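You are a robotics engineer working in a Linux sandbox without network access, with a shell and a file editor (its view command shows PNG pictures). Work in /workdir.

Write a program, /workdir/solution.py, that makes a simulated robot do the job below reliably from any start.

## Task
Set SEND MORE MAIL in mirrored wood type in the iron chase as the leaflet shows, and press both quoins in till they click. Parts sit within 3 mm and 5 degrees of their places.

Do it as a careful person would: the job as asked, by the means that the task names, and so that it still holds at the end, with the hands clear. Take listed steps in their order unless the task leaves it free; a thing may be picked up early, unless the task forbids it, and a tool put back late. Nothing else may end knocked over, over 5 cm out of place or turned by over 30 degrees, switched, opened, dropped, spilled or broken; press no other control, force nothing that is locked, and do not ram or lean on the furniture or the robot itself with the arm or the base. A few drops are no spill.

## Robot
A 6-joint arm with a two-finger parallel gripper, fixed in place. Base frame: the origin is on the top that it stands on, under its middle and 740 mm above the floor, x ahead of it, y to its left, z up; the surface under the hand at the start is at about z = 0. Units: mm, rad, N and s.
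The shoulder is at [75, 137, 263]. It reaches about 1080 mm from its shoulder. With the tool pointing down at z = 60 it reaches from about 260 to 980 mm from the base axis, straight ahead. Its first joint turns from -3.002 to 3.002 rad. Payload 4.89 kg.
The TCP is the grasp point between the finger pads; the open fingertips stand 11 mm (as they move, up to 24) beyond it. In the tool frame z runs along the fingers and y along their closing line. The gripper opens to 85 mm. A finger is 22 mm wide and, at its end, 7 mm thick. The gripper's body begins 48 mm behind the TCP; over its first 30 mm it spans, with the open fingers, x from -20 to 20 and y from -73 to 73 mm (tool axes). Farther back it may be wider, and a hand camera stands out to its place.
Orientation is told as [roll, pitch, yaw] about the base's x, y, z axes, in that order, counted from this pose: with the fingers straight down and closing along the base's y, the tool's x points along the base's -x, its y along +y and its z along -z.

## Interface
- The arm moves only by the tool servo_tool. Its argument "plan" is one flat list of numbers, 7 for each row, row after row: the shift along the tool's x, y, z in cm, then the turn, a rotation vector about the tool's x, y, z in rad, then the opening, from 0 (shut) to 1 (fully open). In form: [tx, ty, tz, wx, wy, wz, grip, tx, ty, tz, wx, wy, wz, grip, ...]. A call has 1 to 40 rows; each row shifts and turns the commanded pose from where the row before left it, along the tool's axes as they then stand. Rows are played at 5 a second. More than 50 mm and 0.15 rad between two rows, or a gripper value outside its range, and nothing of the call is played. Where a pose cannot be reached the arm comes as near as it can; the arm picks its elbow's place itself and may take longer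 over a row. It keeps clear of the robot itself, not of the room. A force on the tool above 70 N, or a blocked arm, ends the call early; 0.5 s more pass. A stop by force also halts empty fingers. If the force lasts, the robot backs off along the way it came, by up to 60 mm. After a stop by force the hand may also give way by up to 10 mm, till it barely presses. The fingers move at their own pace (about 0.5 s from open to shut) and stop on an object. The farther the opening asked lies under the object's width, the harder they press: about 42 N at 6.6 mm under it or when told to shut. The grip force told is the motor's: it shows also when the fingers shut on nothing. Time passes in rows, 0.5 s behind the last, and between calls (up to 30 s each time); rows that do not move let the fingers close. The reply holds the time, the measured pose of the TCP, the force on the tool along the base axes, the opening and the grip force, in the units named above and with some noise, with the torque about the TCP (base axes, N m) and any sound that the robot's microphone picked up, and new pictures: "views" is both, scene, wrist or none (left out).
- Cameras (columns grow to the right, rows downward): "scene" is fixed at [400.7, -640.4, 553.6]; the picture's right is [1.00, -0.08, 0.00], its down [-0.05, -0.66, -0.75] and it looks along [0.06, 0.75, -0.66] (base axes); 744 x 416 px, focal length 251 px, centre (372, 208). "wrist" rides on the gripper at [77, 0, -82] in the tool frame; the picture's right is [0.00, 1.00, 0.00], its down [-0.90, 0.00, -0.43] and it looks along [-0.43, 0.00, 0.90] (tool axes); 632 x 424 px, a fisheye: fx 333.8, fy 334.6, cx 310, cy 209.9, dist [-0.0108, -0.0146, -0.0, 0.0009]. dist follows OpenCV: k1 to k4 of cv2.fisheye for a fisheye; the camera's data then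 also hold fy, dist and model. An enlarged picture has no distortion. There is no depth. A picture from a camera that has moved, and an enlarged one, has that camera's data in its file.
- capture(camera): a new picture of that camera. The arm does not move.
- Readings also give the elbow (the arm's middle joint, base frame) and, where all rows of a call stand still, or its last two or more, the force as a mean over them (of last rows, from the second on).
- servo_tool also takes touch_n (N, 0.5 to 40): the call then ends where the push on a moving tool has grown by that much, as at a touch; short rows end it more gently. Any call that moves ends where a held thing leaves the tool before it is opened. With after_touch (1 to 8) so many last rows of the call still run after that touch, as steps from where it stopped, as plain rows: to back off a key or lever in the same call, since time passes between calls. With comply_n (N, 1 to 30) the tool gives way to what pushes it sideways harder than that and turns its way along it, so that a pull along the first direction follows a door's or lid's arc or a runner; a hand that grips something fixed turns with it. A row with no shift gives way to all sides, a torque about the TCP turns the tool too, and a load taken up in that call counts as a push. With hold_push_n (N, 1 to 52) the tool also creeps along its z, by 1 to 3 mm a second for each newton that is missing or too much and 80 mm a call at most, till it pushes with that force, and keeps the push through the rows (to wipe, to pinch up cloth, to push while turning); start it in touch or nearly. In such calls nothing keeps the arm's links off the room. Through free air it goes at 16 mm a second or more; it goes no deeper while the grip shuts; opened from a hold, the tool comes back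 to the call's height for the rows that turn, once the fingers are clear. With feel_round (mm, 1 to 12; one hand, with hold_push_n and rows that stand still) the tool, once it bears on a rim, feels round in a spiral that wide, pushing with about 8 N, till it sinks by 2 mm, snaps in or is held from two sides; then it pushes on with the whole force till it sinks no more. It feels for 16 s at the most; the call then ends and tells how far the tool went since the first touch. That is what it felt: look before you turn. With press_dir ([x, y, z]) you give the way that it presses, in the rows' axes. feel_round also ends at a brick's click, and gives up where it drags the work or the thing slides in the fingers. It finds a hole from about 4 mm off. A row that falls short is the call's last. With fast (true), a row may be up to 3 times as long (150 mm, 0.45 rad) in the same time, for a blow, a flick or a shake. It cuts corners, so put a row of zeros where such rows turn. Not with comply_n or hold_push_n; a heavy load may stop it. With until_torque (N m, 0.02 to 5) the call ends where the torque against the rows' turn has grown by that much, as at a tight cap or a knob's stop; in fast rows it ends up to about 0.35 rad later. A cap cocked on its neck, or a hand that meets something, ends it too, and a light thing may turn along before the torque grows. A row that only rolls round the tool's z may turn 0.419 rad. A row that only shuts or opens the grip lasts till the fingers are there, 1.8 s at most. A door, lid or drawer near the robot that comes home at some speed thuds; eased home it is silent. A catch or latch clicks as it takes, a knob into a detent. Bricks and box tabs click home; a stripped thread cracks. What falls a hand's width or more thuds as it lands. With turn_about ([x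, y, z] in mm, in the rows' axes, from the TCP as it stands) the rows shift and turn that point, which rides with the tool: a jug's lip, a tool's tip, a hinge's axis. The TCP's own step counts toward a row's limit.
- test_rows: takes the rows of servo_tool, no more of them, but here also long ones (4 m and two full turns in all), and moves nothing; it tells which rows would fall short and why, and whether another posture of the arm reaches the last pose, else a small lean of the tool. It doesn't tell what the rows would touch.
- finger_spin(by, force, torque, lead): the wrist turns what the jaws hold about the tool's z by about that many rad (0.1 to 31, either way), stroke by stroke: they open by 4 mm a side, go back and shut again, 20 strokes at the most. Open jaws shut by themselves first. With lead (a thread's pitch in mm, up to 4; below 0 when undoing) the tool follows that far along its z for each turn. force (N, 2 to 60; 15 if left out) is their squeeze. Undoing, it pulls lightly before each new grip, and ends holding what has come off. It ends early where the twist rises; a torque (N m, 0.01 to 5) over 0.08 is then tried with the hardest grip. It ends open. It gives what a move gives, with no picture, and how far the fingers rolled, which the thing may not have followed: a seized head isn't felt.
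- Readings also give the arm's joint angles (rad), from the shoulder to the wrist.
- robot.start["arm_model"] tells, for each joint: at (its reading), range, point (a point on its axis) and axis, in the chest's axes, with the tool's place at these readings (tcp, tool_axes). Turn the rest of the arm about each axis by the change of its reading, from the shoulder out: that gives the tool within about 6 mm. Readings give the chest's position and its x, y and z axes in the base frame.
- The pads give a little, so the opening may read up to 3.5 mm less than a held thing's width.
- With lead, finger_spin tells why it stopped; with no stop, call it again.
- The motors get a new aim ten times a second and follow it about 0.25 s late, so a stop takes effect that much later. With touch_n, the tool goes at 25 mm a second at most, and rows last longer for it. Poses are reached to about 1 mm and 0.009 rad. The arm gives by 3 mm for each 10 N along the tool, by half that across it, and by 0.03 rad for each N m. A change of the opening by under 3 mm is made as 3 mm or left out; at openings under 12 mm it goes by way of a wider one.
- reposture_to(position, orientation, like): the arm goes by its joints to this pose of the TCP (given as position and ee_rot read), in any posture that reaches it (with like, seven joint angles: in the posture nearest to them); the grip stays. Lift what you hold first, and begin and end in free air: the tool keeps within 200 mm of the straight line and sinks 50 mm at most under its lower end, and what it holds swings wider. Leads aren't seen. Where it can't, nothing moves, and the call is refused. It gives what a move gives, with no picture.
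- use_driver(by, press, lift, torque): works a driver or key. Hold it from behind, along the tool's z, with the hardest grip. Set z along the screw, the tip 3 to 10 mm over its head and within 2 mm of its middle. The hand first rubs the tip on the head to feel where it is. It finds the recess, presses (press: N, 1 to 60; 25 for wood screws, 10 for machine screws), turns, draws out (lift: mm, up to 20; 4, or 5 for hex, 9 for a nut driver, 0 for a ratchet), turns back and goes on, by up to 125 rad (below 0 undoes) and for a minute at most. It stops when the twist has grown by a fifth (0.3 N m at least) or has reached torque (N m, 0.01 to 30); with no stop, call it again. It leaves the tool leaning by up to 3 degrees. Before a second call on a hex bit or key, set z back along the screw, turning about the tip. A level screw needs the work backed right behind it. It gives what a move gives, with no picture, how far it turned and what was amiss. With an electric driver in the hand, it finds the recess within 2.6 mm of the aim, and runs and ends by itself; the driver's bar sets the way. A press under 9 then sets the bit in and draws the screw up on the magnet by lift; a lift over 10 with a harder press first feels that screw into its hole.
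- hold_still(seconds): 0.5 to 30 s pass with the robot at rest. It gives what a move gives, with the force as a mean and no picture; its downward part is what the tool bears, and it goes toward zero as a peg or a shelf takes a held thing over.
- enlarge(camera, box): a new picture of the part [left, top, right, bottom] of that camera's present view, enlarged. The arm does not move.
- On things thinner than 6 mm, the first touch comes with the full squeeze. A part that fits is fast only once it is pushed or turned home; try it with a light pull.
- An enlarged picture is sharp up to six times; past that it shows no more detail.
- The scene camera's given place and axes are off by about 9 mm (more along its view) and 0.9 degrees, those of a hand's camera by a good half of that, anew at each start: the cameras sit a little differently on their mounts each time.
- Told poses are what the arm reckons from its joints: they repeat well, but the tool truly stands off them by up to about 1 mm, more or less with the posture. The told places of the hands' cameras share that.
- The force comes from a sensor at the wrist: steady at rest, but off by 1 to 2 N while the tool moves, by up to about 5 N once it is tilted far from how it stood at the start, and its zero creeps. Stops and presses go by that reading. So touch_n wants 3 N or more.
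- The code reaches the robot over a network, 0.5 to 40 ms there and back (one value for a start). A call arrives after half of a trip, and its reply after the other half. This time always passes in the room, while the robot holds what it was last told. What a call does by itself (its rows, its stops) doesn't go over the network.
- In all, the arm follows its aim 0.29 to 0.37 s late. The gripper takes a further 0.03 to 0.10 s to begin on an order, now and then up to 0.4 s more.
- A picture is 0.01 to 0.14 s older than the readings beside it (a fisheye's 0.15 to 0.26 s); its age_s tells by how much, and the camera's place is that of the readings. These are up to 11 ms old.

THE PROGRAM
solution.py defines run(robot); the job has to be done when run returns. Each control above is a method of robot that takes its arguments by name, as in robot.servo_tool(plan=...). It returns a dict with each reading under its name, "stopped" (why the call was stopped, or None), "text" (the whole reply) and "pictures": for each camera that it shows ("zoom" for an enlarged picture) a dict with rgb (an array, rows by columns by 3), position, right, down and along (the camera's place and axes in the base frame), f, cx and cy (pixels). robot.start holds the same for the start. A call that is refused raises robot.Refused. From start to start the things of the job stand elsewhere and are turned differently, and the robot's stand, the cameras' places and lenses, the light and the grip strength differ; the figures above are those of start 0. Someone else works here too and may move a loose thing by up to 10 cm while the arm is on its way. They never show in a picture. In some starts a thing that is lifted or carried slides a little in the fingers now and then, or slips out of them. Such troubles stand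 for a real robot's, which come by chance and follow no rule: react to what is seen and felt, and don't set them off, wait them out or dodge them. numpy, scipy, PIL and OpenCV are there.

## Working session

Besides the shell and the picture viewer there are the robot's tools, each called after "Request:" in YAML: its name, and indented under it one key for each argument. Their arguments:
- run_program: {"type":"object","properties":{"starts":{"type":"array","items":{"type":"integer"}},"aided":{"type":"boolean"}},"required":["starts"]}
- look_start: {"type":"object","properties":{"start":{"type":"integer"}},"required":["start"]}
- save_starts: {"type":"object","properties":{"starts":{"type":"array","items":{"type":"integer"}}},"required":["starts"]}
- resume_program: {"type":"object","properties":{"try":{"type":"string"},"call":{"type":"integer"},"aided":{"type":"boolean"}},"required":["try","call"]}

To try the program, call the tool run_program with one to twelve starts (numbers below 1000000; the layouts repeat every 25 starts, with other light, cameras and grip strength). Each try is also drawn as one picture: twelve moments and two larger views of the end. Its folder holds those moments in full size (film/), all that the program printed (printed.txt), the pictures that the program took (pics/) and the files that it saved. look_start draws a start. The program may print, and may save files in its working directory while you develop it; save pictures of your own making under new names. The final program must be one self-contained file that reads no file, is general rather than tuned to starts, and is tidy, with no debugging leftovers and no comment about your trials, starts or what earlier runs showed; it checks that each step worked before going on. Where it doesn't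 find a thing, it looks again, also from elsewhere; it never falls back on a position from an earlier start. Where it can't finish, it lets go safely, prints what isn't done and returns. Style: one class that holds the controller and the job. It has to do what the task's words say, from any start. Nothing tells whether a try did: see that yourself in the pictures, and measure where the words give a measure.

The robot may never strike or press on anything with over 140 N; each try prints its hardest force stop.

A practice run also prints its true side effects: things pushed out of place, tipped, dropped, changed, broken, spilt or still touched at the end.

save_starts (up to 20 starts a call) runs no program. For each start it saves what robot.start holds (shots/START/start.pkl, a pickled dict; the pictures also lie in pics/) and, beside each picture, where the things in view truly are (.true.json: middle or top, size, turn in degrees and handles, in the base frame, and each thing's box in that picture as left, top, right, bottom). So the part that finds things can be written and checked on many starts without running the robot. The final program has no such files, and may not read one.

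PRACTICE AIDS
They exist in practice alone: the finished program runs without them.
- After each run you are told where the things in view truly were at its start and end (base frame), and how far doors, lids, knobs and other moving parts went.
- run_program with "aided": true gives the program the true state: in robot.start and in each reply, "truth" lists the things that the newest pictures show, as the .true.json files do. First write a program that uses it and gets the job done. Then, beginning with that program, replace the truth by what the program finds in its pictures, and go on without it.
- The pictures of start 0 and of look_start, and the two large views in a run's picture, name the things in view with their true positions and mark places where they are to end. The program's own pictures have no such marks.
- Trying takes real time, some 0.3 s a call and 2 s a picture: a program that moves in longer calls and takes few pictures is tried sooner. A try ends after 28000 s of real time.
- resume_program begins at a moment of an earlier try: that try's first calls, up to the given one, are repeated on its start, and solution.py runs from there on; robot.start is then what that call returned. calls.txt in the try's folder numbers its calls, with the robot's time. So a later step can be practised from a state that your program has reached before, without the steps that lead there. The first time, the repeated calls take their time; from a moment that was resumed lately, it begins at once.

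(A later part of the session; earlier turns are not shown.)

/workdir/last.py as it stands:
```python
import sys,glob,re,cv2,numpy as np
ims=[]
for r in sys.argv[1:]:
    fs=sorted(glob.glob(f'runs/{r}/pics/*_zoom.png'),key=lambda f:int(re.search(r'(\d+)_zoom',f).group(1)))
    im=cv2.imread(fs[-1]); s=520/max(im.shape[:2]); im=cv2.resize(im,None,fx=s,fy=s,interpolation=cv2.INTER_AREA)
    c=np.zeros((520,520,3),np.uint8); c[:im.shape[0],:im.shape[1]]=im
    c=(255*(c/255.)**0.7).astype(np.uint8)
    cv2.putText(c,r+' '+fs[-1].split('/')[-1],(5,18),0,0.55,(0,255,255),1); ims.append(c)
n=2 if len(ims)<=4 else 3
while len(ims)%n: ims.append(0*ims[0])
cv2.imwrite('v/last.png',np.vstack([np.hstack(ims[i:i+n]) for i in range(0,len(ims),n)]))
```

Request:
run_program:
  starts: [220,233,201,204,206,209,211,213,216,225]

```text
start 220: the program ran to its end; ended at 1228 s after 747 calls; force stops 0; side effects: none; picture: runs/066_start220/film.png
truly, at the start (base frame, mm): side furniture strip middle [552.0, -306.0, 8.0], turned 39.0 degrees; letter s block middle [254.0, -817.0, 12.0], turned -168.0 degrees; letter e block middle [596.0, -444.0, 12.0], turned -96.0 degrees; letter n block middle [454.0, -874.0, 12.0], turned 145.0 degrees; letter d block middle [427.0, -611.0, 12.0], turned -44.0 degrees; thin reglet strip middle [461.0, -231.0, 4.0], turned 89.0 degrees; letter m block middle [365.0, -849.0, 12.0], turned -168.0 degrees; letter o block middle [529.0, -744.0, 12.0], turned -79.0 degrees; letter r block middle [314.0, -760.0, 12.0], turned -77.0 degrees; letter e block middle [510.0, -427.0, 12.0], turned -54.0 degrees; thin reglet strip middle [287.0, -241.0, 4.0], turned 115.0 degrees; letter m block middle [309.0, -666.0, 12.0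], turned 144.0 degrees; letter a block middle [536.0, -671.0, 12.0], turned 148.0 degrees; letter i block middle [611.0, -762.0, 12.0], turned 83.0 degrees; letter l block middle [380.0, -280.0, 12.0], turned -70.0 degrees; blank spacer middle [391.0, -180.0, 8.0], turned 27.0 degrees
truly, at the end (base frame, mm): side furniture strip middle [327.0, -527.0, 14.0], turned 90.0 degrees; letter s block middle [277.0, -417.0, 18.0], turned 90.0 degrees; letter e block middle [327.0, -506.0, 18.0], turned 90.0 degrees; letter n block middle [277.0, -471.0, 18.0], turned -90.0 degrees; letter d block middle [277.0, -502.0, 18.0], turned 90.0 degrees; thin reglet strip middle [302.0, -461.0, 14.0], turned 90.0 degrees; letter m block middle [378.0, -421.0, 18.0], turned 90.0 degrees; letter o block middle [327.0, -453.0, 18.0], turned -90.0 degrees; letter r block middle [327.0, -481.0, 18.0], turned 90.0 degrees; letter e block middle [277.0, -443.0, 18.0], turned 90.0 degrees; thin reglet strip middle [352.0, -461.0, 14.0], turned -90.0 degrees; letter m block middle [327.0, -421.0, 18.0], turned 90.0 degrees; letter a block middle [378.0, -454.0, 18.0], turned 90.0 degrees; letter i block middle [378.0, -475.0, 18.0], turned 90.0 degrees; letter l block middle [378.0, -493.0, 18.0], turned 90.0 degrees; blank spacer middle [378.0, -511.0, 14.0], turned 90.0 degrees
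The forme is set, and both quoins have clicked home.

start 233: the program ran to its end; ended at 1438 s after 815 calls; force stops 0; side effects: none; picture: runs/066_start233/film.png
truly, at the start (base frame, mm): side furniture strip middle [1061.0, -62.0, 8.0], turned -2.0 degrees; letter s block middle [414.0, -405.0, 12.0], turned 158.0 degrees; letter e block middle [487.0, -461.0, 12.0], turned 112.0 degrees; letter n block middle [523.0, -147.0, 12.0], turned 65.0 degrees; letter d block middle [294.0, -190.0, 12.0], turned 8.0 degrees; thin reglet strip middle [976.0, 79.0, 4.0], turned 167.0 degrees; letter m block middle [575.0, -217.0, 12.0], turned 9.0 degrees; letter o block middle [660.0, -257.0, 12.0], turned -141.0 degrees; letter r block middle [531.0, -346.0, 12.0], turned 151.0 degrees; letter e block middle [900.0, -199.0, 12.0], turned 156.0 degrees; thin reglet strip middle [895.0, -3.0, 4.0], turned 49.0 degrees; letter m block middle [782.0, -423.0, 12.0], turned 1.0 degrees; letter a block middle [780.0, -291.0, 12.0], turned -142.0 degrees; letter i block middle [594.0, -388.0, 12.0], turned -96.0 degrees; letter l block middle [445.0, -326.0, 12.0], turned 59.0 degrees; blank spacer middle [771.0, 211.0, 8.0], turned 77.0 degrees
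truly, at the end (base frame, mm): side furniture strip middle [636.0, -109.0, 14.0], turned 45.0 degrees; letter s block middle [678.0, 4.0, 18.0], turned 45.0 degrees; letter e block middle [660.0, -14.0, 18.0], turned 45.0 degrees; letter n block middle [640.0, -33.0, 18.0], turned 45.0 degrees; letter d block middle [618.0, -56.0, 18.0], turned 45.0 degrees; thin reglet strip middle [665.0, -44.0, 14.0], turned -135.0 degrees; letter m block middle [747.0, -70.0, 18.0], turned 45.0 degrees; letter o block middle [688.0, -57.0, 18.0], turned -135.0 degrees; letter r block middle [669.0, -76.0, 18.0], turned 45.0 degrees; letter e block middle [651.0, -94.0, 18.0], turned 45.0 degrees; thin reglet strip middle [700.0, -80.0, 14.0], turned 45.0 degrees; letter m block middle [711.0, -34.0, 18.0], turned 45.0 degrees; letter a block middle [724.0, -93.0, 18.0], turned 45.0 degrees; letter i block middle [708.0, -108.0, 18.0], turned -135.0 degrees; letter l block middle [696.0, -121.0, 18.0], turned 45.0 degrees; blank spacer middle [683.0, -134.0, 14.0], turned 45.0 degrees
The forme is set, and both quoins have clicked home.

start 201: the program ran to its end; ended at 1208 s after 713 calls; force stops 0; side effects: none; picture: runs/066_start201/film.png
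truly, at the start (base frame, mm): side furniture strip middle [882.0, 377.0, 8.0], turned 21.0 degrees; letter s block middle [402.0, -379.0, 12.0], turned -103.0 degrees; letter e block middle [420.0, -295.0, 12.0], turned 138.0 degrees; letter n block middle [631.0, -316.0, 12.0], turned -145.0 degrees; letter d block middle [868.0, -95.0, 12.0], turned -112.0 degrees; thin reglet strip middle [838.0, 206.0, 4.0], turned -107.0 degrees; letter m block middle [321.0, -65.0, 12.0], turned -50.0 degrees; letter o block middle [588.0, -261.0, 12.0], turned -23.0 degrees; letter r block middle [533.0, -138.0, 12.0], turned -46.0 degrees; letter e block middle [411.0, -122.0, 12.0], turned 73.0 degrees; letter m block middle [478.0, -317.0, 12.0], turned -33.0 degrees; letter a block middle [667.0, -225.0, 12.0], turned -45.0 degrees; letter i block middle [787.0, -135.0, 12.0], turned 59.0 degrees; letter l block middle [600.0, -146.0, 12.0], turned 172.0 degrees; blank spacer middle [788.0, 110.0, 8.0], turned -12.0 degrees; foot furniture strip middle [910.0, 51.0, 8.0], turned -27.0 degrees
truly, at the end (base frame, mm): side furniture strip middle [636.0, -38.0, 14.0], turned 45.0 degrees; letter s block middle [678.0, 75.0, 18.0], turned 45.0 degrees; letter e block middle [660.0, 57.0, 18.0], turned 45.0 degrees; letter n block middle [640.0, 37.0, 18.0], turned -135.0 degrees; letter d block middle [618.0, 15.0, 18.0], turned 45.0 degrees; thin reglet strip middle [665.0, 26.0, 14.0], turned -135.0 degrees; letter m block middle [711.0, 36.0, 18.0], turned 45.0 degrees; letter o block middle [688.0, 14.0, 18.0], turned 45.0 degrees; letter r block middle [669.0, -6.0, 18.0], turned 45.0 degrees; letter e block middle [651.0, -23.0, 18.0], turned 45.0 degrees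; thin reglet strip middle [701.0, -9.0, 14.0], turned -135.0 degrees; letter m block middle [747.0, 1.0, 18.0], turned 45.0 degrees; letter a block middle [724.0, -22.0, 18.0], turned 45.0 degrees; letter i block middle [708.0, -38.0, 18.0], turned 45.0 degrees; letter l block middle [696.0, -50.0, 18.0], turned 45.0 degrees; blank spacer middle [683.0, -63.0, 14.0], turned 45.0 degrees
The forme is set, and both quoins have clicked home.

start 204: the program ran to its end; ended at 1282 s after 739 calls; force stops 0; side effects: none; picture: runs/066_start204/film.png
truly, at the start (base frame, mm): side furniture strip middle [394.0, -118.0, 8.0], turned -86.0 degrees; letter s block middle [438.0, -805.0, 12.0], turned 7.0 degrees; letter e block middle [458.0, -643.0, 12.0], turned -160.0 degrees; letter n block middle [516.0, -906.0, 12.0], turned -69.0 degrees; letter d block middle [110.0, -810.0, 12.0], turned 59.0 degrees; thin reglet strip middle [644.0, -250.0, 4.0], turned 76.0 degrees; letter m block middle [306.0, -612.0, 12.0], turned 145.0 degrees; letter o block middle [278.0, -720.0, 12.0], turned -56.0 degrees; letter r block middle [449.0, -889.0, 12.0], turned 170.0 degrees; letter e block middle [355.0, -925.0, 12.0], turned -174.0 degrees; thin reglet strip middle [363.0, -350.0, 4.0], turned -21.0 degrees; letter m block middle [392.0, -679.0, 12.0], turned -168.0 degrees; letter a block middle [353.0, -747.0, 12.0], turned -80.0 degrees; letter i block middle [514.0, -744.0, 12.0], turned 80.0 degrees; letter l block middle [539.0, -512.0, 12.0], turned 52.0 degrees; blank spacer middle [419.0, -258.0, 8.0], turned -115.0 degrees
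truly, at the end (base frame, mm): side furniture strip middle [327.0, -527.0, 14.0], turned -90.0 degrees; letter s block middle [276.0, -417.0, 18.0], turned 90.0 degrees; letter e block middle [276.0, -443.0, 18.0], turned 90.0 degrees; letter n block middle [276.0, -471.0, 18.0], turned -90.0 degrees; letter d block middle [276.0, -502.0, 18.0], turned 90.0 degrees; thin reglet strip middle [302.0, -461.0, 14.0], turned -90.0 degrees; letter m block middle [327.0, -421.0, 18.0], turned 90.0 degrees; letter o block middle [327.0, -453.0, 18.0], turned -90.0 degrees; letter r block middle [327.0, -481.0, 18.0], turned 90.0 degrees; letter e block middle [327.0, -506.0, 18.0], turned 90.0 degrees; thin reglet strip middle [352.0, -461.0, 14.0], turned 90.0 degrees; letter m block middle [377.0, -421.0, 18.0], turned 90.0 degrees; letter a block middle [377.0, -454.0, 18.0], turned 90.0 degrees; letter i block middle [377.0, -475.0, 18.0], turned 90.0 degrees; letter l block middle [377.0, -493.0, 18.0], turned 90.0 degrees; blank spacer middle [377.0, -511.0, 14.0], turned -90.0 degrees
The forme is set, and both quoins have clicked home.

start 206: the program ran to its end; ended at 1344 s after 773 calls; force stops 0; side effects: none; picture: runs/066_start206/film.png
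truly, at the start (base frame, mm): side furniture strip middle [759.0, 325.0, 8.0], turned -166.0 degrees; letter s block middle [833.0, -245.0, 12.0], turned 30.0 degrees; letter e block middle [404.0, -181.0, 12.0], turned -81.0 degrees; letter n block middle [509.0, -300.0, 12.0], turned 77.0 degrees; letter d block middle [514.0, -392.0, 12.0], turned 12.0 degrees; thin reglet strip middle [856.0, 177.0, 4.0], turned 80.0 degrees; letter m block middle [316.0, -334.0, 12.0], turned 59.0 degrees; letter o block middle [389.0, -373.0, 12.0], turned 56.0 degrees; letter r block middle [613.0, -211.0, 12.0], turned 126.0 degrees; letter e block middle [668.0, -293.0, 12.0], turned 98.0 degrees; thin reglet strip middle [962.0, -100.0, 4.0], turned -59.0 degrees; letter m block middle [554.0, -182.0, 12.0], turned -85.0 degrees; letter a block middle [436.0, -257.0, 12.0], turned 94.0 degrees; letter i block middle [605.0, -346.0, 12.0], turned 62.0 degrees; letter l block middle [707.0, -407.0, 12.0], turned 62.0 degrees; blank spacer middle [905.0, 328.0, 8.0], turned -61.0 degrees
truly, at the end (base frame, mm): side furniture strip middle [636.0, -109.0, 14.0], turned -135.0 degrees; letter s block middle [678.0, 4.0, 18.0], turned 45.0 degrees; letter e block middle [660.0, -14.0, 18.0], turned 45.0 degrees; letter n block middle [640.0, -33.0, 18.0], turned 45.0 degrees; letter d block middle [618.0, -56.0, 18.0], turned 45.0 degrees; thin reglet strip middle [665.0, -44.0, 14.0], turned -135.0 degrees; letter m block middle [711.0, -34.0, 18.0], turned 45.0 degrees; letter o block middle [688.0, -57.0, 18.0], turned 45.0 degrees; letter r block middle [669.0, -76.0, 18.0], turned 45.0 degrees; letter e block middle [651.0, -94.0, 18.0], turned 45.0 degrees;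 thin reglet strip middle [701.0, -80.0, 14.0], turned 45.0 degrees; letter m block middle [747.0, -70.0, 18.0], turned 45.0 degrees; letter a block middle [724.0, -93.0, 18.0], turned 45.0 degrees; letter i block middle [708.0, -108.0, 18.0], turned 45.0 degrees; letter l block middle [696.0, -121.0, 18.0], turned 45.0 degrees; blank spacer middle [683.0, -133.0, 14.0], turned 45.0 degrees
The forme is set, and both quoins have clicked home.

start 209: the simulator could not run this start; take another

start 211: the program ran to its end; ended at 1253 s after 734 calls; force stops 0; side effects: none; picture: runs/066_start211/film.png
truly, at the start (base frame, mm): side furniture strip middle [346.0, -587.0, 8.0], turned 103.0 degrees; letter s block middle [334.0, -654.0, 12.0], turned -171.0 degrees; letter e block middle [630.0, -732.0, 12.0], turned -52.0 degrees; letter n block middle [274.0, -883.0, 12.0], turned -97.0 degrees; letter d block middle [172.0, -928.0, 12.0], turned 49.0 degrees; thin reglet strip middle [310.0, -280.0, 4.0], turned 158.0 degrees; letter m block middle [510.0, -608.0, 12.0], turned -155.0 degrees; letter o block middle [248.0, -717.0, 12.0], turned -60.0 degrees; letter r block middle [171.0, -726.0, 12.0], turned 124.0 degrees; letter e block middle [388.0, -660.0, 12.0], turned 168.0 degrees; thin reglet strip middle [517.0, -221.0, 4.0], turned 98.0 degrees; letter m block middle [342.0, -820.0, 12.0], turned -44.0 degrees; letter a block middle [539.0, -682.0, 12.0], turned 115.0 degrees; letter i block middle [379.0, -750.0, 12.0], turned 89.0 degrees; letter l block middle [438.0, -841.0, 12.0], turned -7.0 degrees; blank spacer middle [476.0, -273.0, 8.0], turned -9.0 degrees
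truly, at the end (base frame, mm): side furniture strip middle [327.0, -527.0, 14.0], turned 90.0 degrees; letter s block middle [277.0, -417.0, 18.0], turned 90.0 degrees; letter e block middle [277.0, -443.0, 18.0], turned 90.0 degrees; letter n block middle [277.0, -471.0, 18.0], turned -90.0 degrees; letter d block middle [277.0, -502.0, 18.0], turned 90.0 degrees; thin reglet strip middle [352.0, -461.0, 14.0], turned -90.0 degrees; letter m block middle [327.0, -421.0, 18.0], turned 90.0 degrees; letter o block middle [327.0, -453.0, 18.0], turned -90.0 degrees; letter r block middle [327.0, -481.0, 18.0], turned 90.0 degrees; letter e block middle [327.0, -506.0, 18.0], turned 90.0 degrees; thin reglet strip middle [302.0, -461.0, 14.0], turned -90.0 degrees; letter m block middle [378.0, -421.0, 18.0], turned 90.0 degrees; letter a block middle [378.0, -454.0, 18.0], turned 90.0 degrees; letter i block middle [378.0, -475.0, 18.0], turned 90.0 degrees; letter l block middle [378.0, -493.0, 18.0], turned 90.0 degrees; blank spacer middle [378.0, -511.0, 14.0], turned -90.0 degrees
The forme is set, and both quoins have clicked home.

start 213: the program ran to its end; ended at 1390 s after 809 calls; force stops 0; side effects: none; picture: runs/066_start213/film.png
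truly, at the start (base frame, mm): side furniture strip middle [888.0, 37.0, 8.0], turned -156.0 degrees; letter s block middle [468.0, -262.0, 12.0], turned 162.0 degrees; letter e block middle [710.0, -253.0, 12.0], turned -10.0 degrees; letter n block middle [866.0, -410.0, 12.0], turned -112.0 degrees; letter d block middle [323.0, -185.0, 12.0], turned 8.0 degrees; thin reglet strip middle [1003.0, -112.0, 4.0], turned 52.0 degrees; letter m block middle [498.0, -484.0, 12.0], turned -51.0 degrees; letter o block middle [434.0, -212.0, 12.0], turned -50.0 degrees; letter r block middle [664.0, -324.0, 12.0], turned -112.0 degrees; letter e block middle [945.0, -271.0, 12.0], turned 59.0 degrees; thin reglet strip middle [1018.0, 272.0, 4.0], turned -157.0 degrees; letter m block middle [667.0, -470.0, 12.0], turned 0.0 degrees; letter a block middle [554.0, -241.0, 12.0], turned 130.0 degrees; letter i block middle [534.0, -360.0, 12.0], turned 125.0 degrees; letter l block middle [584.0, -169.0, 12.0], turned -97.0 degrees; blank spacer middle [1098.0, -91.0, 8.0], turned 111.0 degrees
truly, at the end (base frame, mm): side furniture strip middle [707.0, -109.0, 14.0], turned -135.0 degrees; letter s block middle [749.0, 4.0, 18.0], turned 45.0 degrees; letter e block middle [731.0, -14.0, 18.0], turned 45.0 degrees; letter n block middle [711.0, -34.0, 18.0], turned -135.0 degrees; letter d block middle [689.0, -56.0, 18.0], turned 45.0 degrees; thin reglet strip middle [772.0, -80.0, 14.0], turned -135.0 degrees; letter m block middle [782.0, -34.0, 18.0], turned 45.0 degrees; letter o block middle [759.0, -57.0, 18.0], turned 45.0 degrees; letter r block middle [740.0, -76.0, 18.0], turned 45.0 degrees; letter e block middle [722.0, -94.0, 18.0], turned 45.0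 degrees; thin reglet strip middle [736.0, -44.0, 14.0], turned -135.0 degrees; letter m block middle [817.0, -70.0, 18.0], turned 45.0 degrees; letter a block middle [794.0, -93.0, 18.0], turned 45.0 degrees; letter i block middle [779.0, -108.0, 18.0], turned -135.0 degrees; letter l block middle [767.0, -121.0, 18.0], turned 45.0 degrees; blank spacer middle [754.0, -133.0, 14.0], turned 45.0 degrees
The forme is set, and both quoins have clicked home.

start 216: the program ran to its end; ended at 1275 s after 758 calls; force stops 0; side effects: none; picture: runs/066_start216/film.png
truly, at the start (base frame, mm): side furniture strip middle [754.0, 152.0, 8.0], turned 176.0 degrees; letter s block middle [321.0, -378.0, 12.0], turned 158.0 degrees; letter e block middle [580.0, -193.0, 12.0], turned -108.0 degrees; letter n block middle [402.0, -161.0, 12.0], turned 159.0 degrees; letter d block middle [449.0, -102.0, 12.0], turned 135.0 degrees; thin reglet strip middle [850.0, -137.0, 4.0], turned 72.0 degrees; letter m block middle [599.0, -503.0, 12.0], turned 60.0 degrees; letter o block middle [479.0, -212.0, 12.0], turned -109.0 degrees; letter r block middle [469.0, -377.0, 12.0], turned -52.0 degrees; letter e block middle [583.0, -319.0, 12.0], turned 125.0 degrees; thin reglet strip middle [896.0, 15.0, 4.0], turned -151.0 degrees; letter m block middle [399.0, -335.0, 12.0], turned 163.0 degrees; letter a block middle [251.0, -340.0, 12.0], turned 26.0 degrees; letter i block middle [797.0, -255.0, 12.0], turned 107.0 degrees; letter l block middle [640.0, -248.0, 12.0], turned 39.0 degrees; blank spacer middle [786.0, -33.0, 8.0], turned 37.0 degrees
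truly, at the end (base frame, mm): side furniture strip middle [601.0, -74.0, 14.0], turned -135.0 degrees; letter s block middle [643.0, 40.0, 18.0], turned 45.0 degrees; letter e block middle [616.0, -59.0, 18.0], turned 45.0 degrees; letter n block middle [605.0, 2.0, 18.0], turned -135.0 degrees; letter d block middle [583.0, -20.0, 18.0], turned 45.0 degrees; thin reglet strip middle [665.0, -45.0, 14.0], turned -135.0 degrees; letter m block middle [711.0, -35.0, 18.0], turned 45.0 degrees; letter o block middle [653.0, -22.0, 18.0], turned -135.0 degrees; letter r block middle [633.0, -41.0, 18.0], turned 45.0 degrees; letter e block middle [625.0, 22.0, 18.0], turned 45.0 degrees; thin reglet strip middle [629.0, -9.0, 14.0], turned 45.0 degrees; letter m block middle [675.0, 1.0, 18.0], turned 45.0 degrees; letter a block middle [688.0, -58.0, 18.0], turned 45.0 degrees; letter i block middle [673.0, -73.0, 18.0], turned 45.0 degrees; letter l block middle [661.0, -85.0, 18.0], turned 45.0 degrees; blank spacer middle [648.0, -98.0, 14.0], turned -135.0 degrees
The forme is set, and both quoins have clicked home.

start 225: the program ran to its end; ended at 1388 s after 851 calls; force stops 0; side effects: none; picture: runs/066_start225/film.png
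truly, at the start (base frame, mm): side furniture strip middle [917.0, -63.0, 8.0], turned 36.0 degrees; letter s block middle [747.0, -319.0, 12.0], turned -57.0 degrees; letter e block middle [719.0, -251.0, 12.0], turned -12.0 degrees; letter n block middle [663.0, -217.0, 12.0], turned 105.0 degrees; letter d block middle [506.0, -429.0, 12.0], turned -88.0 degrees; thin reglet strip middle [961.0, 187.0, 4.0], turned -137.0 degrees; letter m block middle [616.0, -515.0, 12.0], turned 96.0 degrees; letter o block middle [903.0, -315.0, 12.0], turned 99.0 degrees; letter r block middle [533.0, -157.0, 12.0], turned -2.0 degrees; letter e block middle [896.0, -187.0, 12.0], turned -109.0 degrees; thin reglet strip middle [1081.0, -171.0, 4.0], turned 13.0 degrees; letter m block middle [583.0, -370.0, 12.0], turned 27.0 degrees; letter a block middle [381.0, -135.0, 12.0], turned 86.0 degrees; letter i block middle [611.0, -259.0, 12.0], turned 25.0 degrees; letter l block middle [819.0, -283.0, 12.0], turned 33.0 degrees; blank spacer middle [826.0, 119.0, 8.0], turned 146.0 degrees
truly, at the end (base frame, mm): side furniture strip middle [707.0, -109.0, 14.0], turned 45.0 degrees; letter s block middle [749.0, 4.0, 18.0], turned 45.0 degrees; letter e block middle [722.0, -94.0, 18.0], turned 45.0 degrees; letter n block middle [711.0, -34.0, 18.0], turned 45.0 degrees; letter d block middle [689.0, -56.0, 18.0], turned 45.0 degrees; thin reglet strip middle [736.0, -45.0, 14.0], turned -135.0 degrees; letter m block middle [817.0, -70.0, 18.0], turned 45.0 degrees; letter o block middle [759.0, -57.0, 18.0], turned 45.0 degrees; letter r block middle [740.0, -76.0, 18.0], turned 45.0 degrees; letter e block middle [731.0, -14.0, 18.0], turned 45.0 degrees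; thin reglet strip middle [772.0, -80.0, 14.0], turned 45.0 degrees; letter m block middle [782.0, -34.0, 18.0], turned 45.0 degrees; letter a block middle [794.0, -93.0, 18.0], turned 45.0 degrees; letter i block middle [779.0, -108.0, 18.0], turned 45.0 degrees; letter l block middle [767.0, -120.0, 18.0], turned 45.0 degrees; blank spacer middle [754.0, -133.0, 14.0], turned 45.0 degrees
The forme is set, and both quoins have clicked home.
```

Request:
run_program:
  starts: [234]

```text
start 234: the program ran to its end; ended at 1821 s after 1066 calls; force stops 0; side effects: none; picture: runs/067_start234/film.png
truly, at the start (base frame, mm): side furniture strip middle [536.0, -560.0, 8.0], turned -4.0 degrees; letter s block middle [242.0, -642.0, 12.0], turned -72.0 degrees; letter e block middle [390.0, -702.0, 12.0], turned 98.0 degrees; letter n block middle [248.0, -787.0, 12.0], turned -98.0 degrees; letter d block middle [305.0, -565.0, 12.0], turned -169.0 degrees; thin reglet strip middle [708.0, -370.0, 4.0], turned 74.0 degrees; letter m block middle [421.0, -770.0, 12.0], turned 109.0 degrees; letter o block middle [212.0, -538.0, 12.0], turned 107.0 degrees; letter r block middle [315.0, -680.0, 12.0], turned 101.0 degrees; letter e block middle [15.0, -420.0, 12.0], turned -141.0 degrees; thin reglet strip middle [777.0, -543.0, 4.0], turned 93.0 degrees; letter m block middle [125.0, -314.0, 12.0], turned -113.0 degrees; letter a block middle [88.0, -596.0, 12.0], turned 169.0 degrees; letter i block middle [100.0, -402.0, 12.0], turned -133.0 degrees; letter l block middle [170.0, -620.0, 12.0], turned 105.0 degrees; blank spacer middle [764.0, -663.0, 8.0], turned -9.0 degrees
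truly, at the end (base frame, mm): side furniture strip middle [373.0, -527.0, 14.0], turned 180.0 degrees; letter s block middle [483.0, -476.0, 18.0], turned 0.0 degrees; letter e block middle [394.0, -527.0, 18.0], turned 0.0 degrees; letter n block middle [429.0, -476.0, 18.0], turned 0.0 degrees; letter d block middle [397.0, -476.0, 18.0], turned 0.0 degrees; thin reglet strip middle [439.0, -502.0, 14.0], turned 0.0 degrees; letter m block middle [478.0, -577.0, 18.0], turned 0.0 degrees; letter o block middle [447.0, -527.0, 18.0], turned -180.0 degrees; letter r block middle [419.0, -527.0, 18.0], turned 0.0 degrees; letter e block middle [457.0, -476.0, 18.0], turned 0.0 degrees; thin reglet strip middle [439.0, -552.0, 14.0], turned -180.0 degrees; letter m block middle [479.0, -527.0, 18.0], turned 0.0 degrees; letter a block middle [446.0, -577.0, 18.0], turned 0.0 degrees; letter i block middle [424.0, -577.0, 18.0], turned -180.0 degrees; letter l block middle [407.0, -577.0, 18.0], turned 0.0 degrees; blank spacer middle [389.0, -577.0, 14.0], turned 0.0 degrees
The forme is set, and both quoins have clicked home.
```

```bash
cd /workdir; cmp solution.py final_v3.py && echo same; ls -d runs/066* runs/067*; python last.py 066_start220 066_start233 066_start201 066_start204 066_start206 066_start211 && cp v/last.png v/last_a.png && python last.py 066_start213 066_start216 066_start225 067_start234 && cp v/last.png v/last_b.png
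```

```text
same
runs/066_start201
runs/066_start204
runs/066_start206
runs/066_start211
runs/066_start213
runs/066_start216
runs/066_start220
runs/066_start225
runs/066_start233
runs/067_start234
```

View /workdir/v/last_a.png

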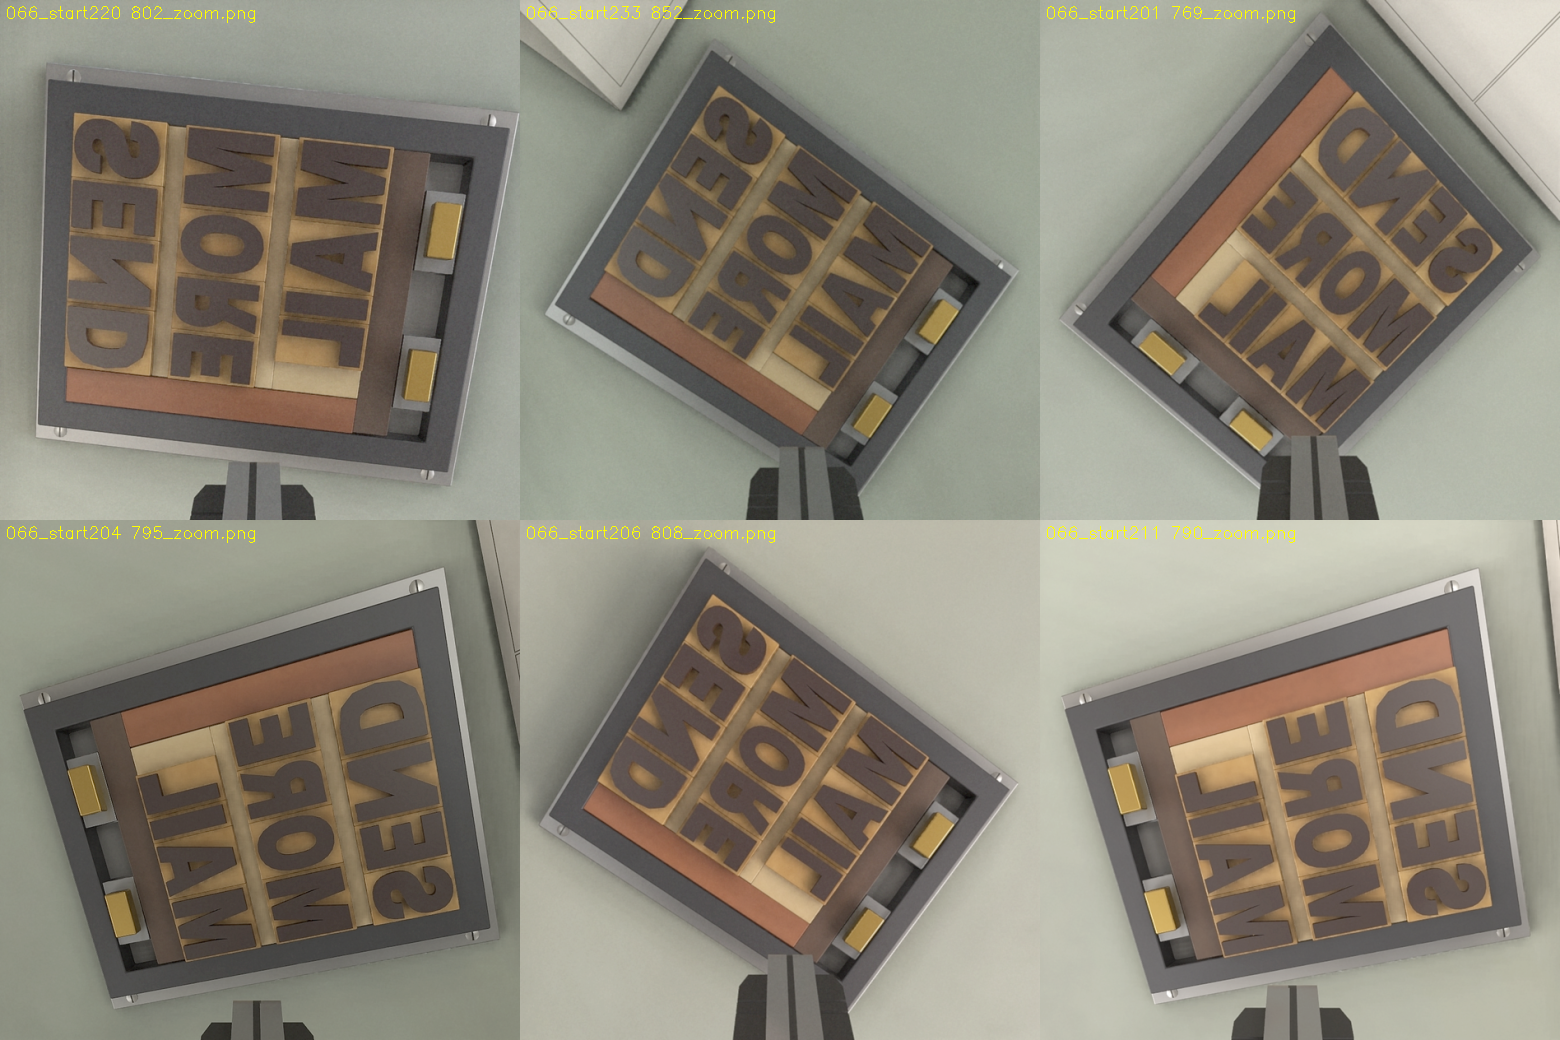

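View /workdir/v/last_b.png

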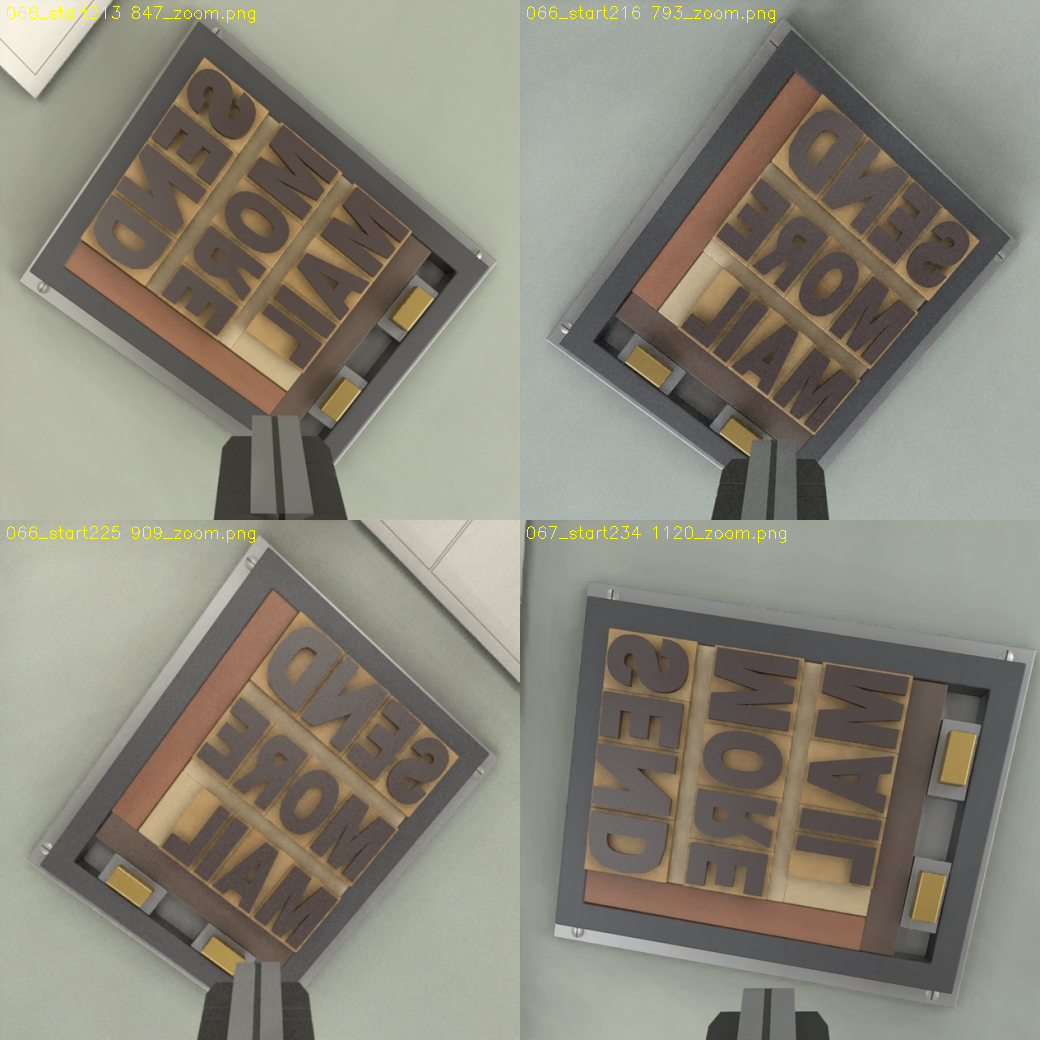

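```bash
cd /workdir && cmp solution.py final_v3.py && echo same && python -c "import ast;t=ast.parse(open('solution.py').read());print([n.name for n in t.body if isinstance(n,(ast.ClassDef,ast.FunctionDef))])" && wc -l solution.py && grep -nE "open\(|pickle|truth|imwrite|\.save\(" solution.py; ls -d runs/06[5-9]* ; for d in runs/066_* runs/067_*; do echo "== $d: $(wc -l < $d/calls.txt) calls"; cat $d/printed.txt | tail -5; done
```

```text
same
['unit', 'dot', 'heading', 'turn', 'turn_vector', 'spin', 'yaw_of', 'tool_axes', 'tip_reach', 'corners', 'box_distance', 'stand_distance', 'posture', 'bearing_of', 'axes_at', 'way_out', 'hand_balls', 'arm_balls', 'stack', 'line', 'sweep', 'halfway', 'project', 'remounted', 'clear_of_hand', 'sample', 'is_seen', 'level_grid', 'rectify', 'log_grey', 'chase_candidates', 'chase_edges', 'edge_pixels', 'edge_misfit', 'sighting_misfit', 'sight_chase', 'match_chase', 'fit_mount', 'fit_stand', 'describe', 'lay_out', 'flips_needed', 'usual_rests', 'all_rests', 'resting', 'moved', 'levelled', 'in_hand', 'setting_way', 'points_of', 'outline_of', 'is_askew', 'is_bare', 'boxes_of', 'tint_of', 'table_tint', 'behind_foot', 'make_canvas', 'on_canvas', 'paint', 'cut_out', 'silhouette', 'blobs_of', 'erase', 'agreement', 'seen_area', 'is_fragment', 'rated', 'is_there', 'best_of', 'refine', 'refine_lying', 'reread', 'fit_freely', 'identify', 'Compositor', 'run']
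2129 solution.py
runs/065_start108
runs/065_start52
runs/065_start58
runs/065_start70
runs/066_start201
runs/066_start204
runs/066_start206
runs/066_start211
runs/066_start213
runs/066_start216
runs/066_start220
runs/066_start225
runs/066_start233
runs/067_start234
== runs/066_start201: 713 calls
The forme is set, and both quoins have clicked home.
== runs/066_start204: 739 calls
The forme is set, and both quoins have clicked home.
== runs/066_start206: 773 calls
The forme is set, and both quoins have clicked home.
== runs/066_start211: 734 calls
The forme is set, and both quoins have clicked home.
== runs/066_start213: 809 calls
The forme is set, and both quoins have clicked home.
== runs/066_start216: 758 calls
The forme is set, and both quoins have clicked home.
== runs/066_start220: 747 calls
The forme is set, and both quoins have clicked home.
== runs/066_start225: 851 calls
The forme is set, and both quoins have clicked home.
== runs/066_start233: 815 calls
The forme is set, and both quoins have clicked home.
== runs/067_start234: 1066 calls
The forme is set, and both quoins have clicked home.
```

```bash
cd /workdir && ls runs/067_start234 && head -20 runs/067_start234/calls.txt && for d in runs/066_* runs/067_*; do echo "== $d"; grep -ciE "thud" $d/calls.txt; grep -ciE "click" $d/calls.txt; grep -ciE "left the tool|leaves the tool|slip" $d/calls.txt; done
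```

```text
calls.txt
film
film.png
pics
printed.txt
solution.py
1 1.1 s servo_tool
2 6.0 s servo_tool
3 6.0 s capture
4 13.1 s servo_tool
5 13.1 s capture
6 19.4 s servo_tool
7 19.5 s enlarge
8 23.3 s servo_tool
9 23.4 s enlarge
10 28.4 s servo_tool
11 28.4 s enlarge
12 32.2 s servo_tool
13 32.3 s enlarge
14 36.1 s servo_tool
15 36.1 s enlarge
16 40.4 s servo_tool
17 40.4 s enlarge
18 44.0 s servo_tool
19 44.1 s enlarge
20 52.1 s servo_tool
== runs/066_start201
0
0
0
== runs/066_start204
0
0
0
== runs/066_start206
0
0
0
== runs/066_start211
0
0
0
== runs/066_start213
0
0
0
== runs/066_start216
0
0
0
== runs/066_start220
0
0
0
== runs/066_start225
0
0
0
== runs/066_start233
0
0
0
== runs/067_start234
0
0
0
```

View /workdir/runs/067_start234/film.png

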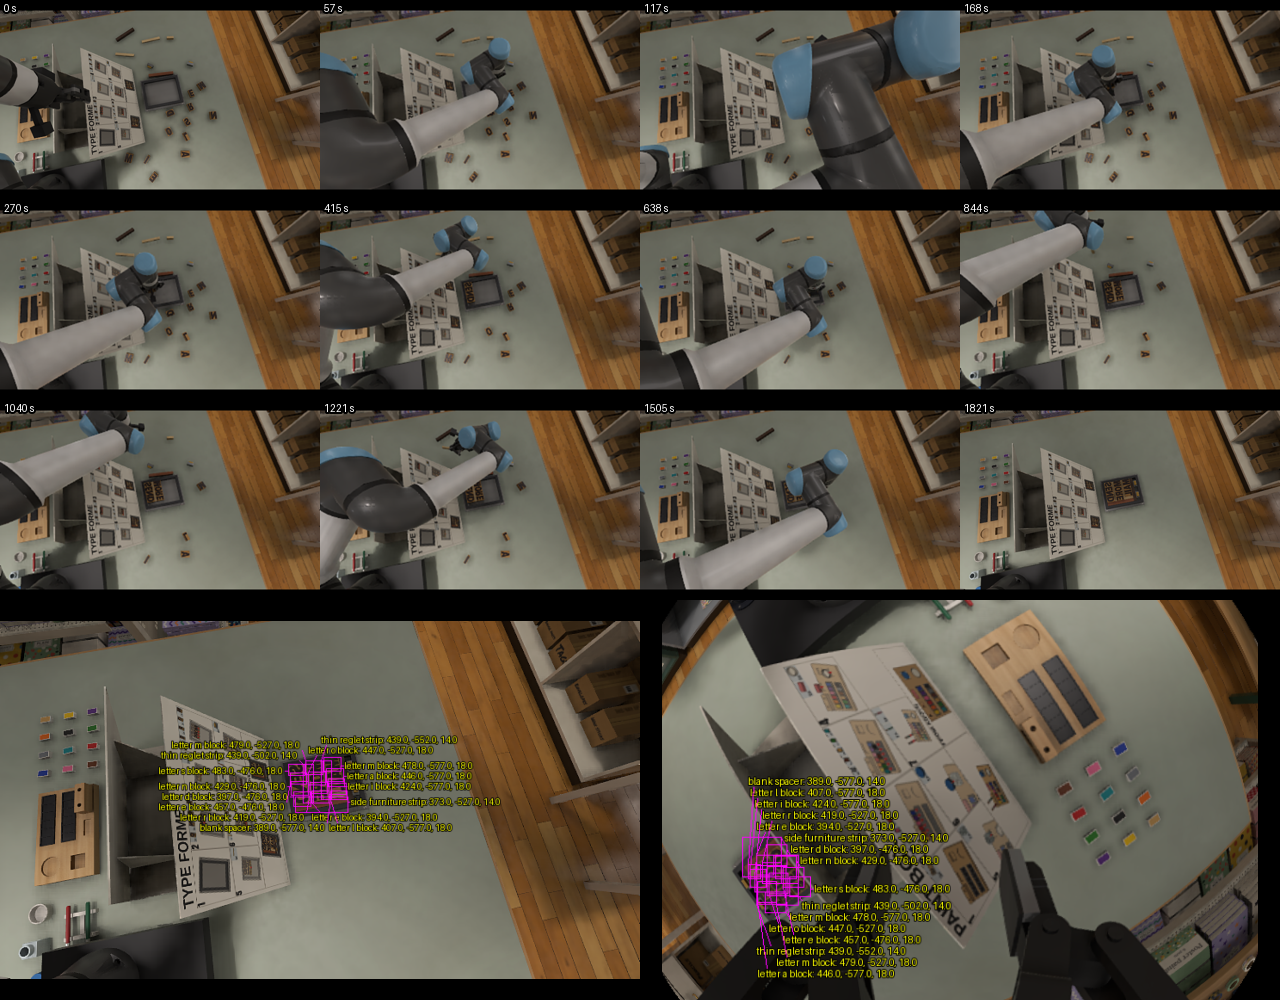

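```bash
cd /workdir && for d in runs/066_* runs/067_*; do echo "$d $(cmp -s $d/solution.py solution.py && echo same-program) $(awk '{print $4}' $d/calls.txt | sort | uniq -c | tr '\n' ' ' | tr -s ' ') end $(tail -1 $d/calls.txt)"; done
```

```text
runs/066_start201 same-program  7 capture 96 enlarge 610 servo_tool  end 713 1208.2 s servo_tool
runs/066_start204 same-program  7 capture 106 enlarge 626 servo_tool  end 739 1282.0 s servo_tool
runs/066_start206 same-program  15 capture 111 enlarge 647 servo_tool  end 773 1344.2 s servo_tool
runs/066_start211 same-program  8 capture 106 enlarge 620 servo_tool  end 734 1252.9 s servo_tool
runs/066_start213 same-program  12 capture 104 enlarge 693 servo_tool  end 809 1389.6 s servo_tool
runs/066_start216 same-program  16 capture 104 enlarge 638 servo_tool  end 758 1275.1 s servo_tool
runs/066_start220 same-program  6 capture 111 enlarge 630 servo_tool  end 747 1227.8 s servo_tool
runs/066_start225 same-program  8 capture 165 enlarge 678 servo_tool  end 851 1388.2 s servo_tool
runs/066_start233 same-program  15 capture 122 enlarge 678 servo_tool  end 815 1437.6 s servo_tool
runs/067_start234 same-program  9 capture 117 enlarge 940 servo_tool  end 1066 1821.5 s servo_tool
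```

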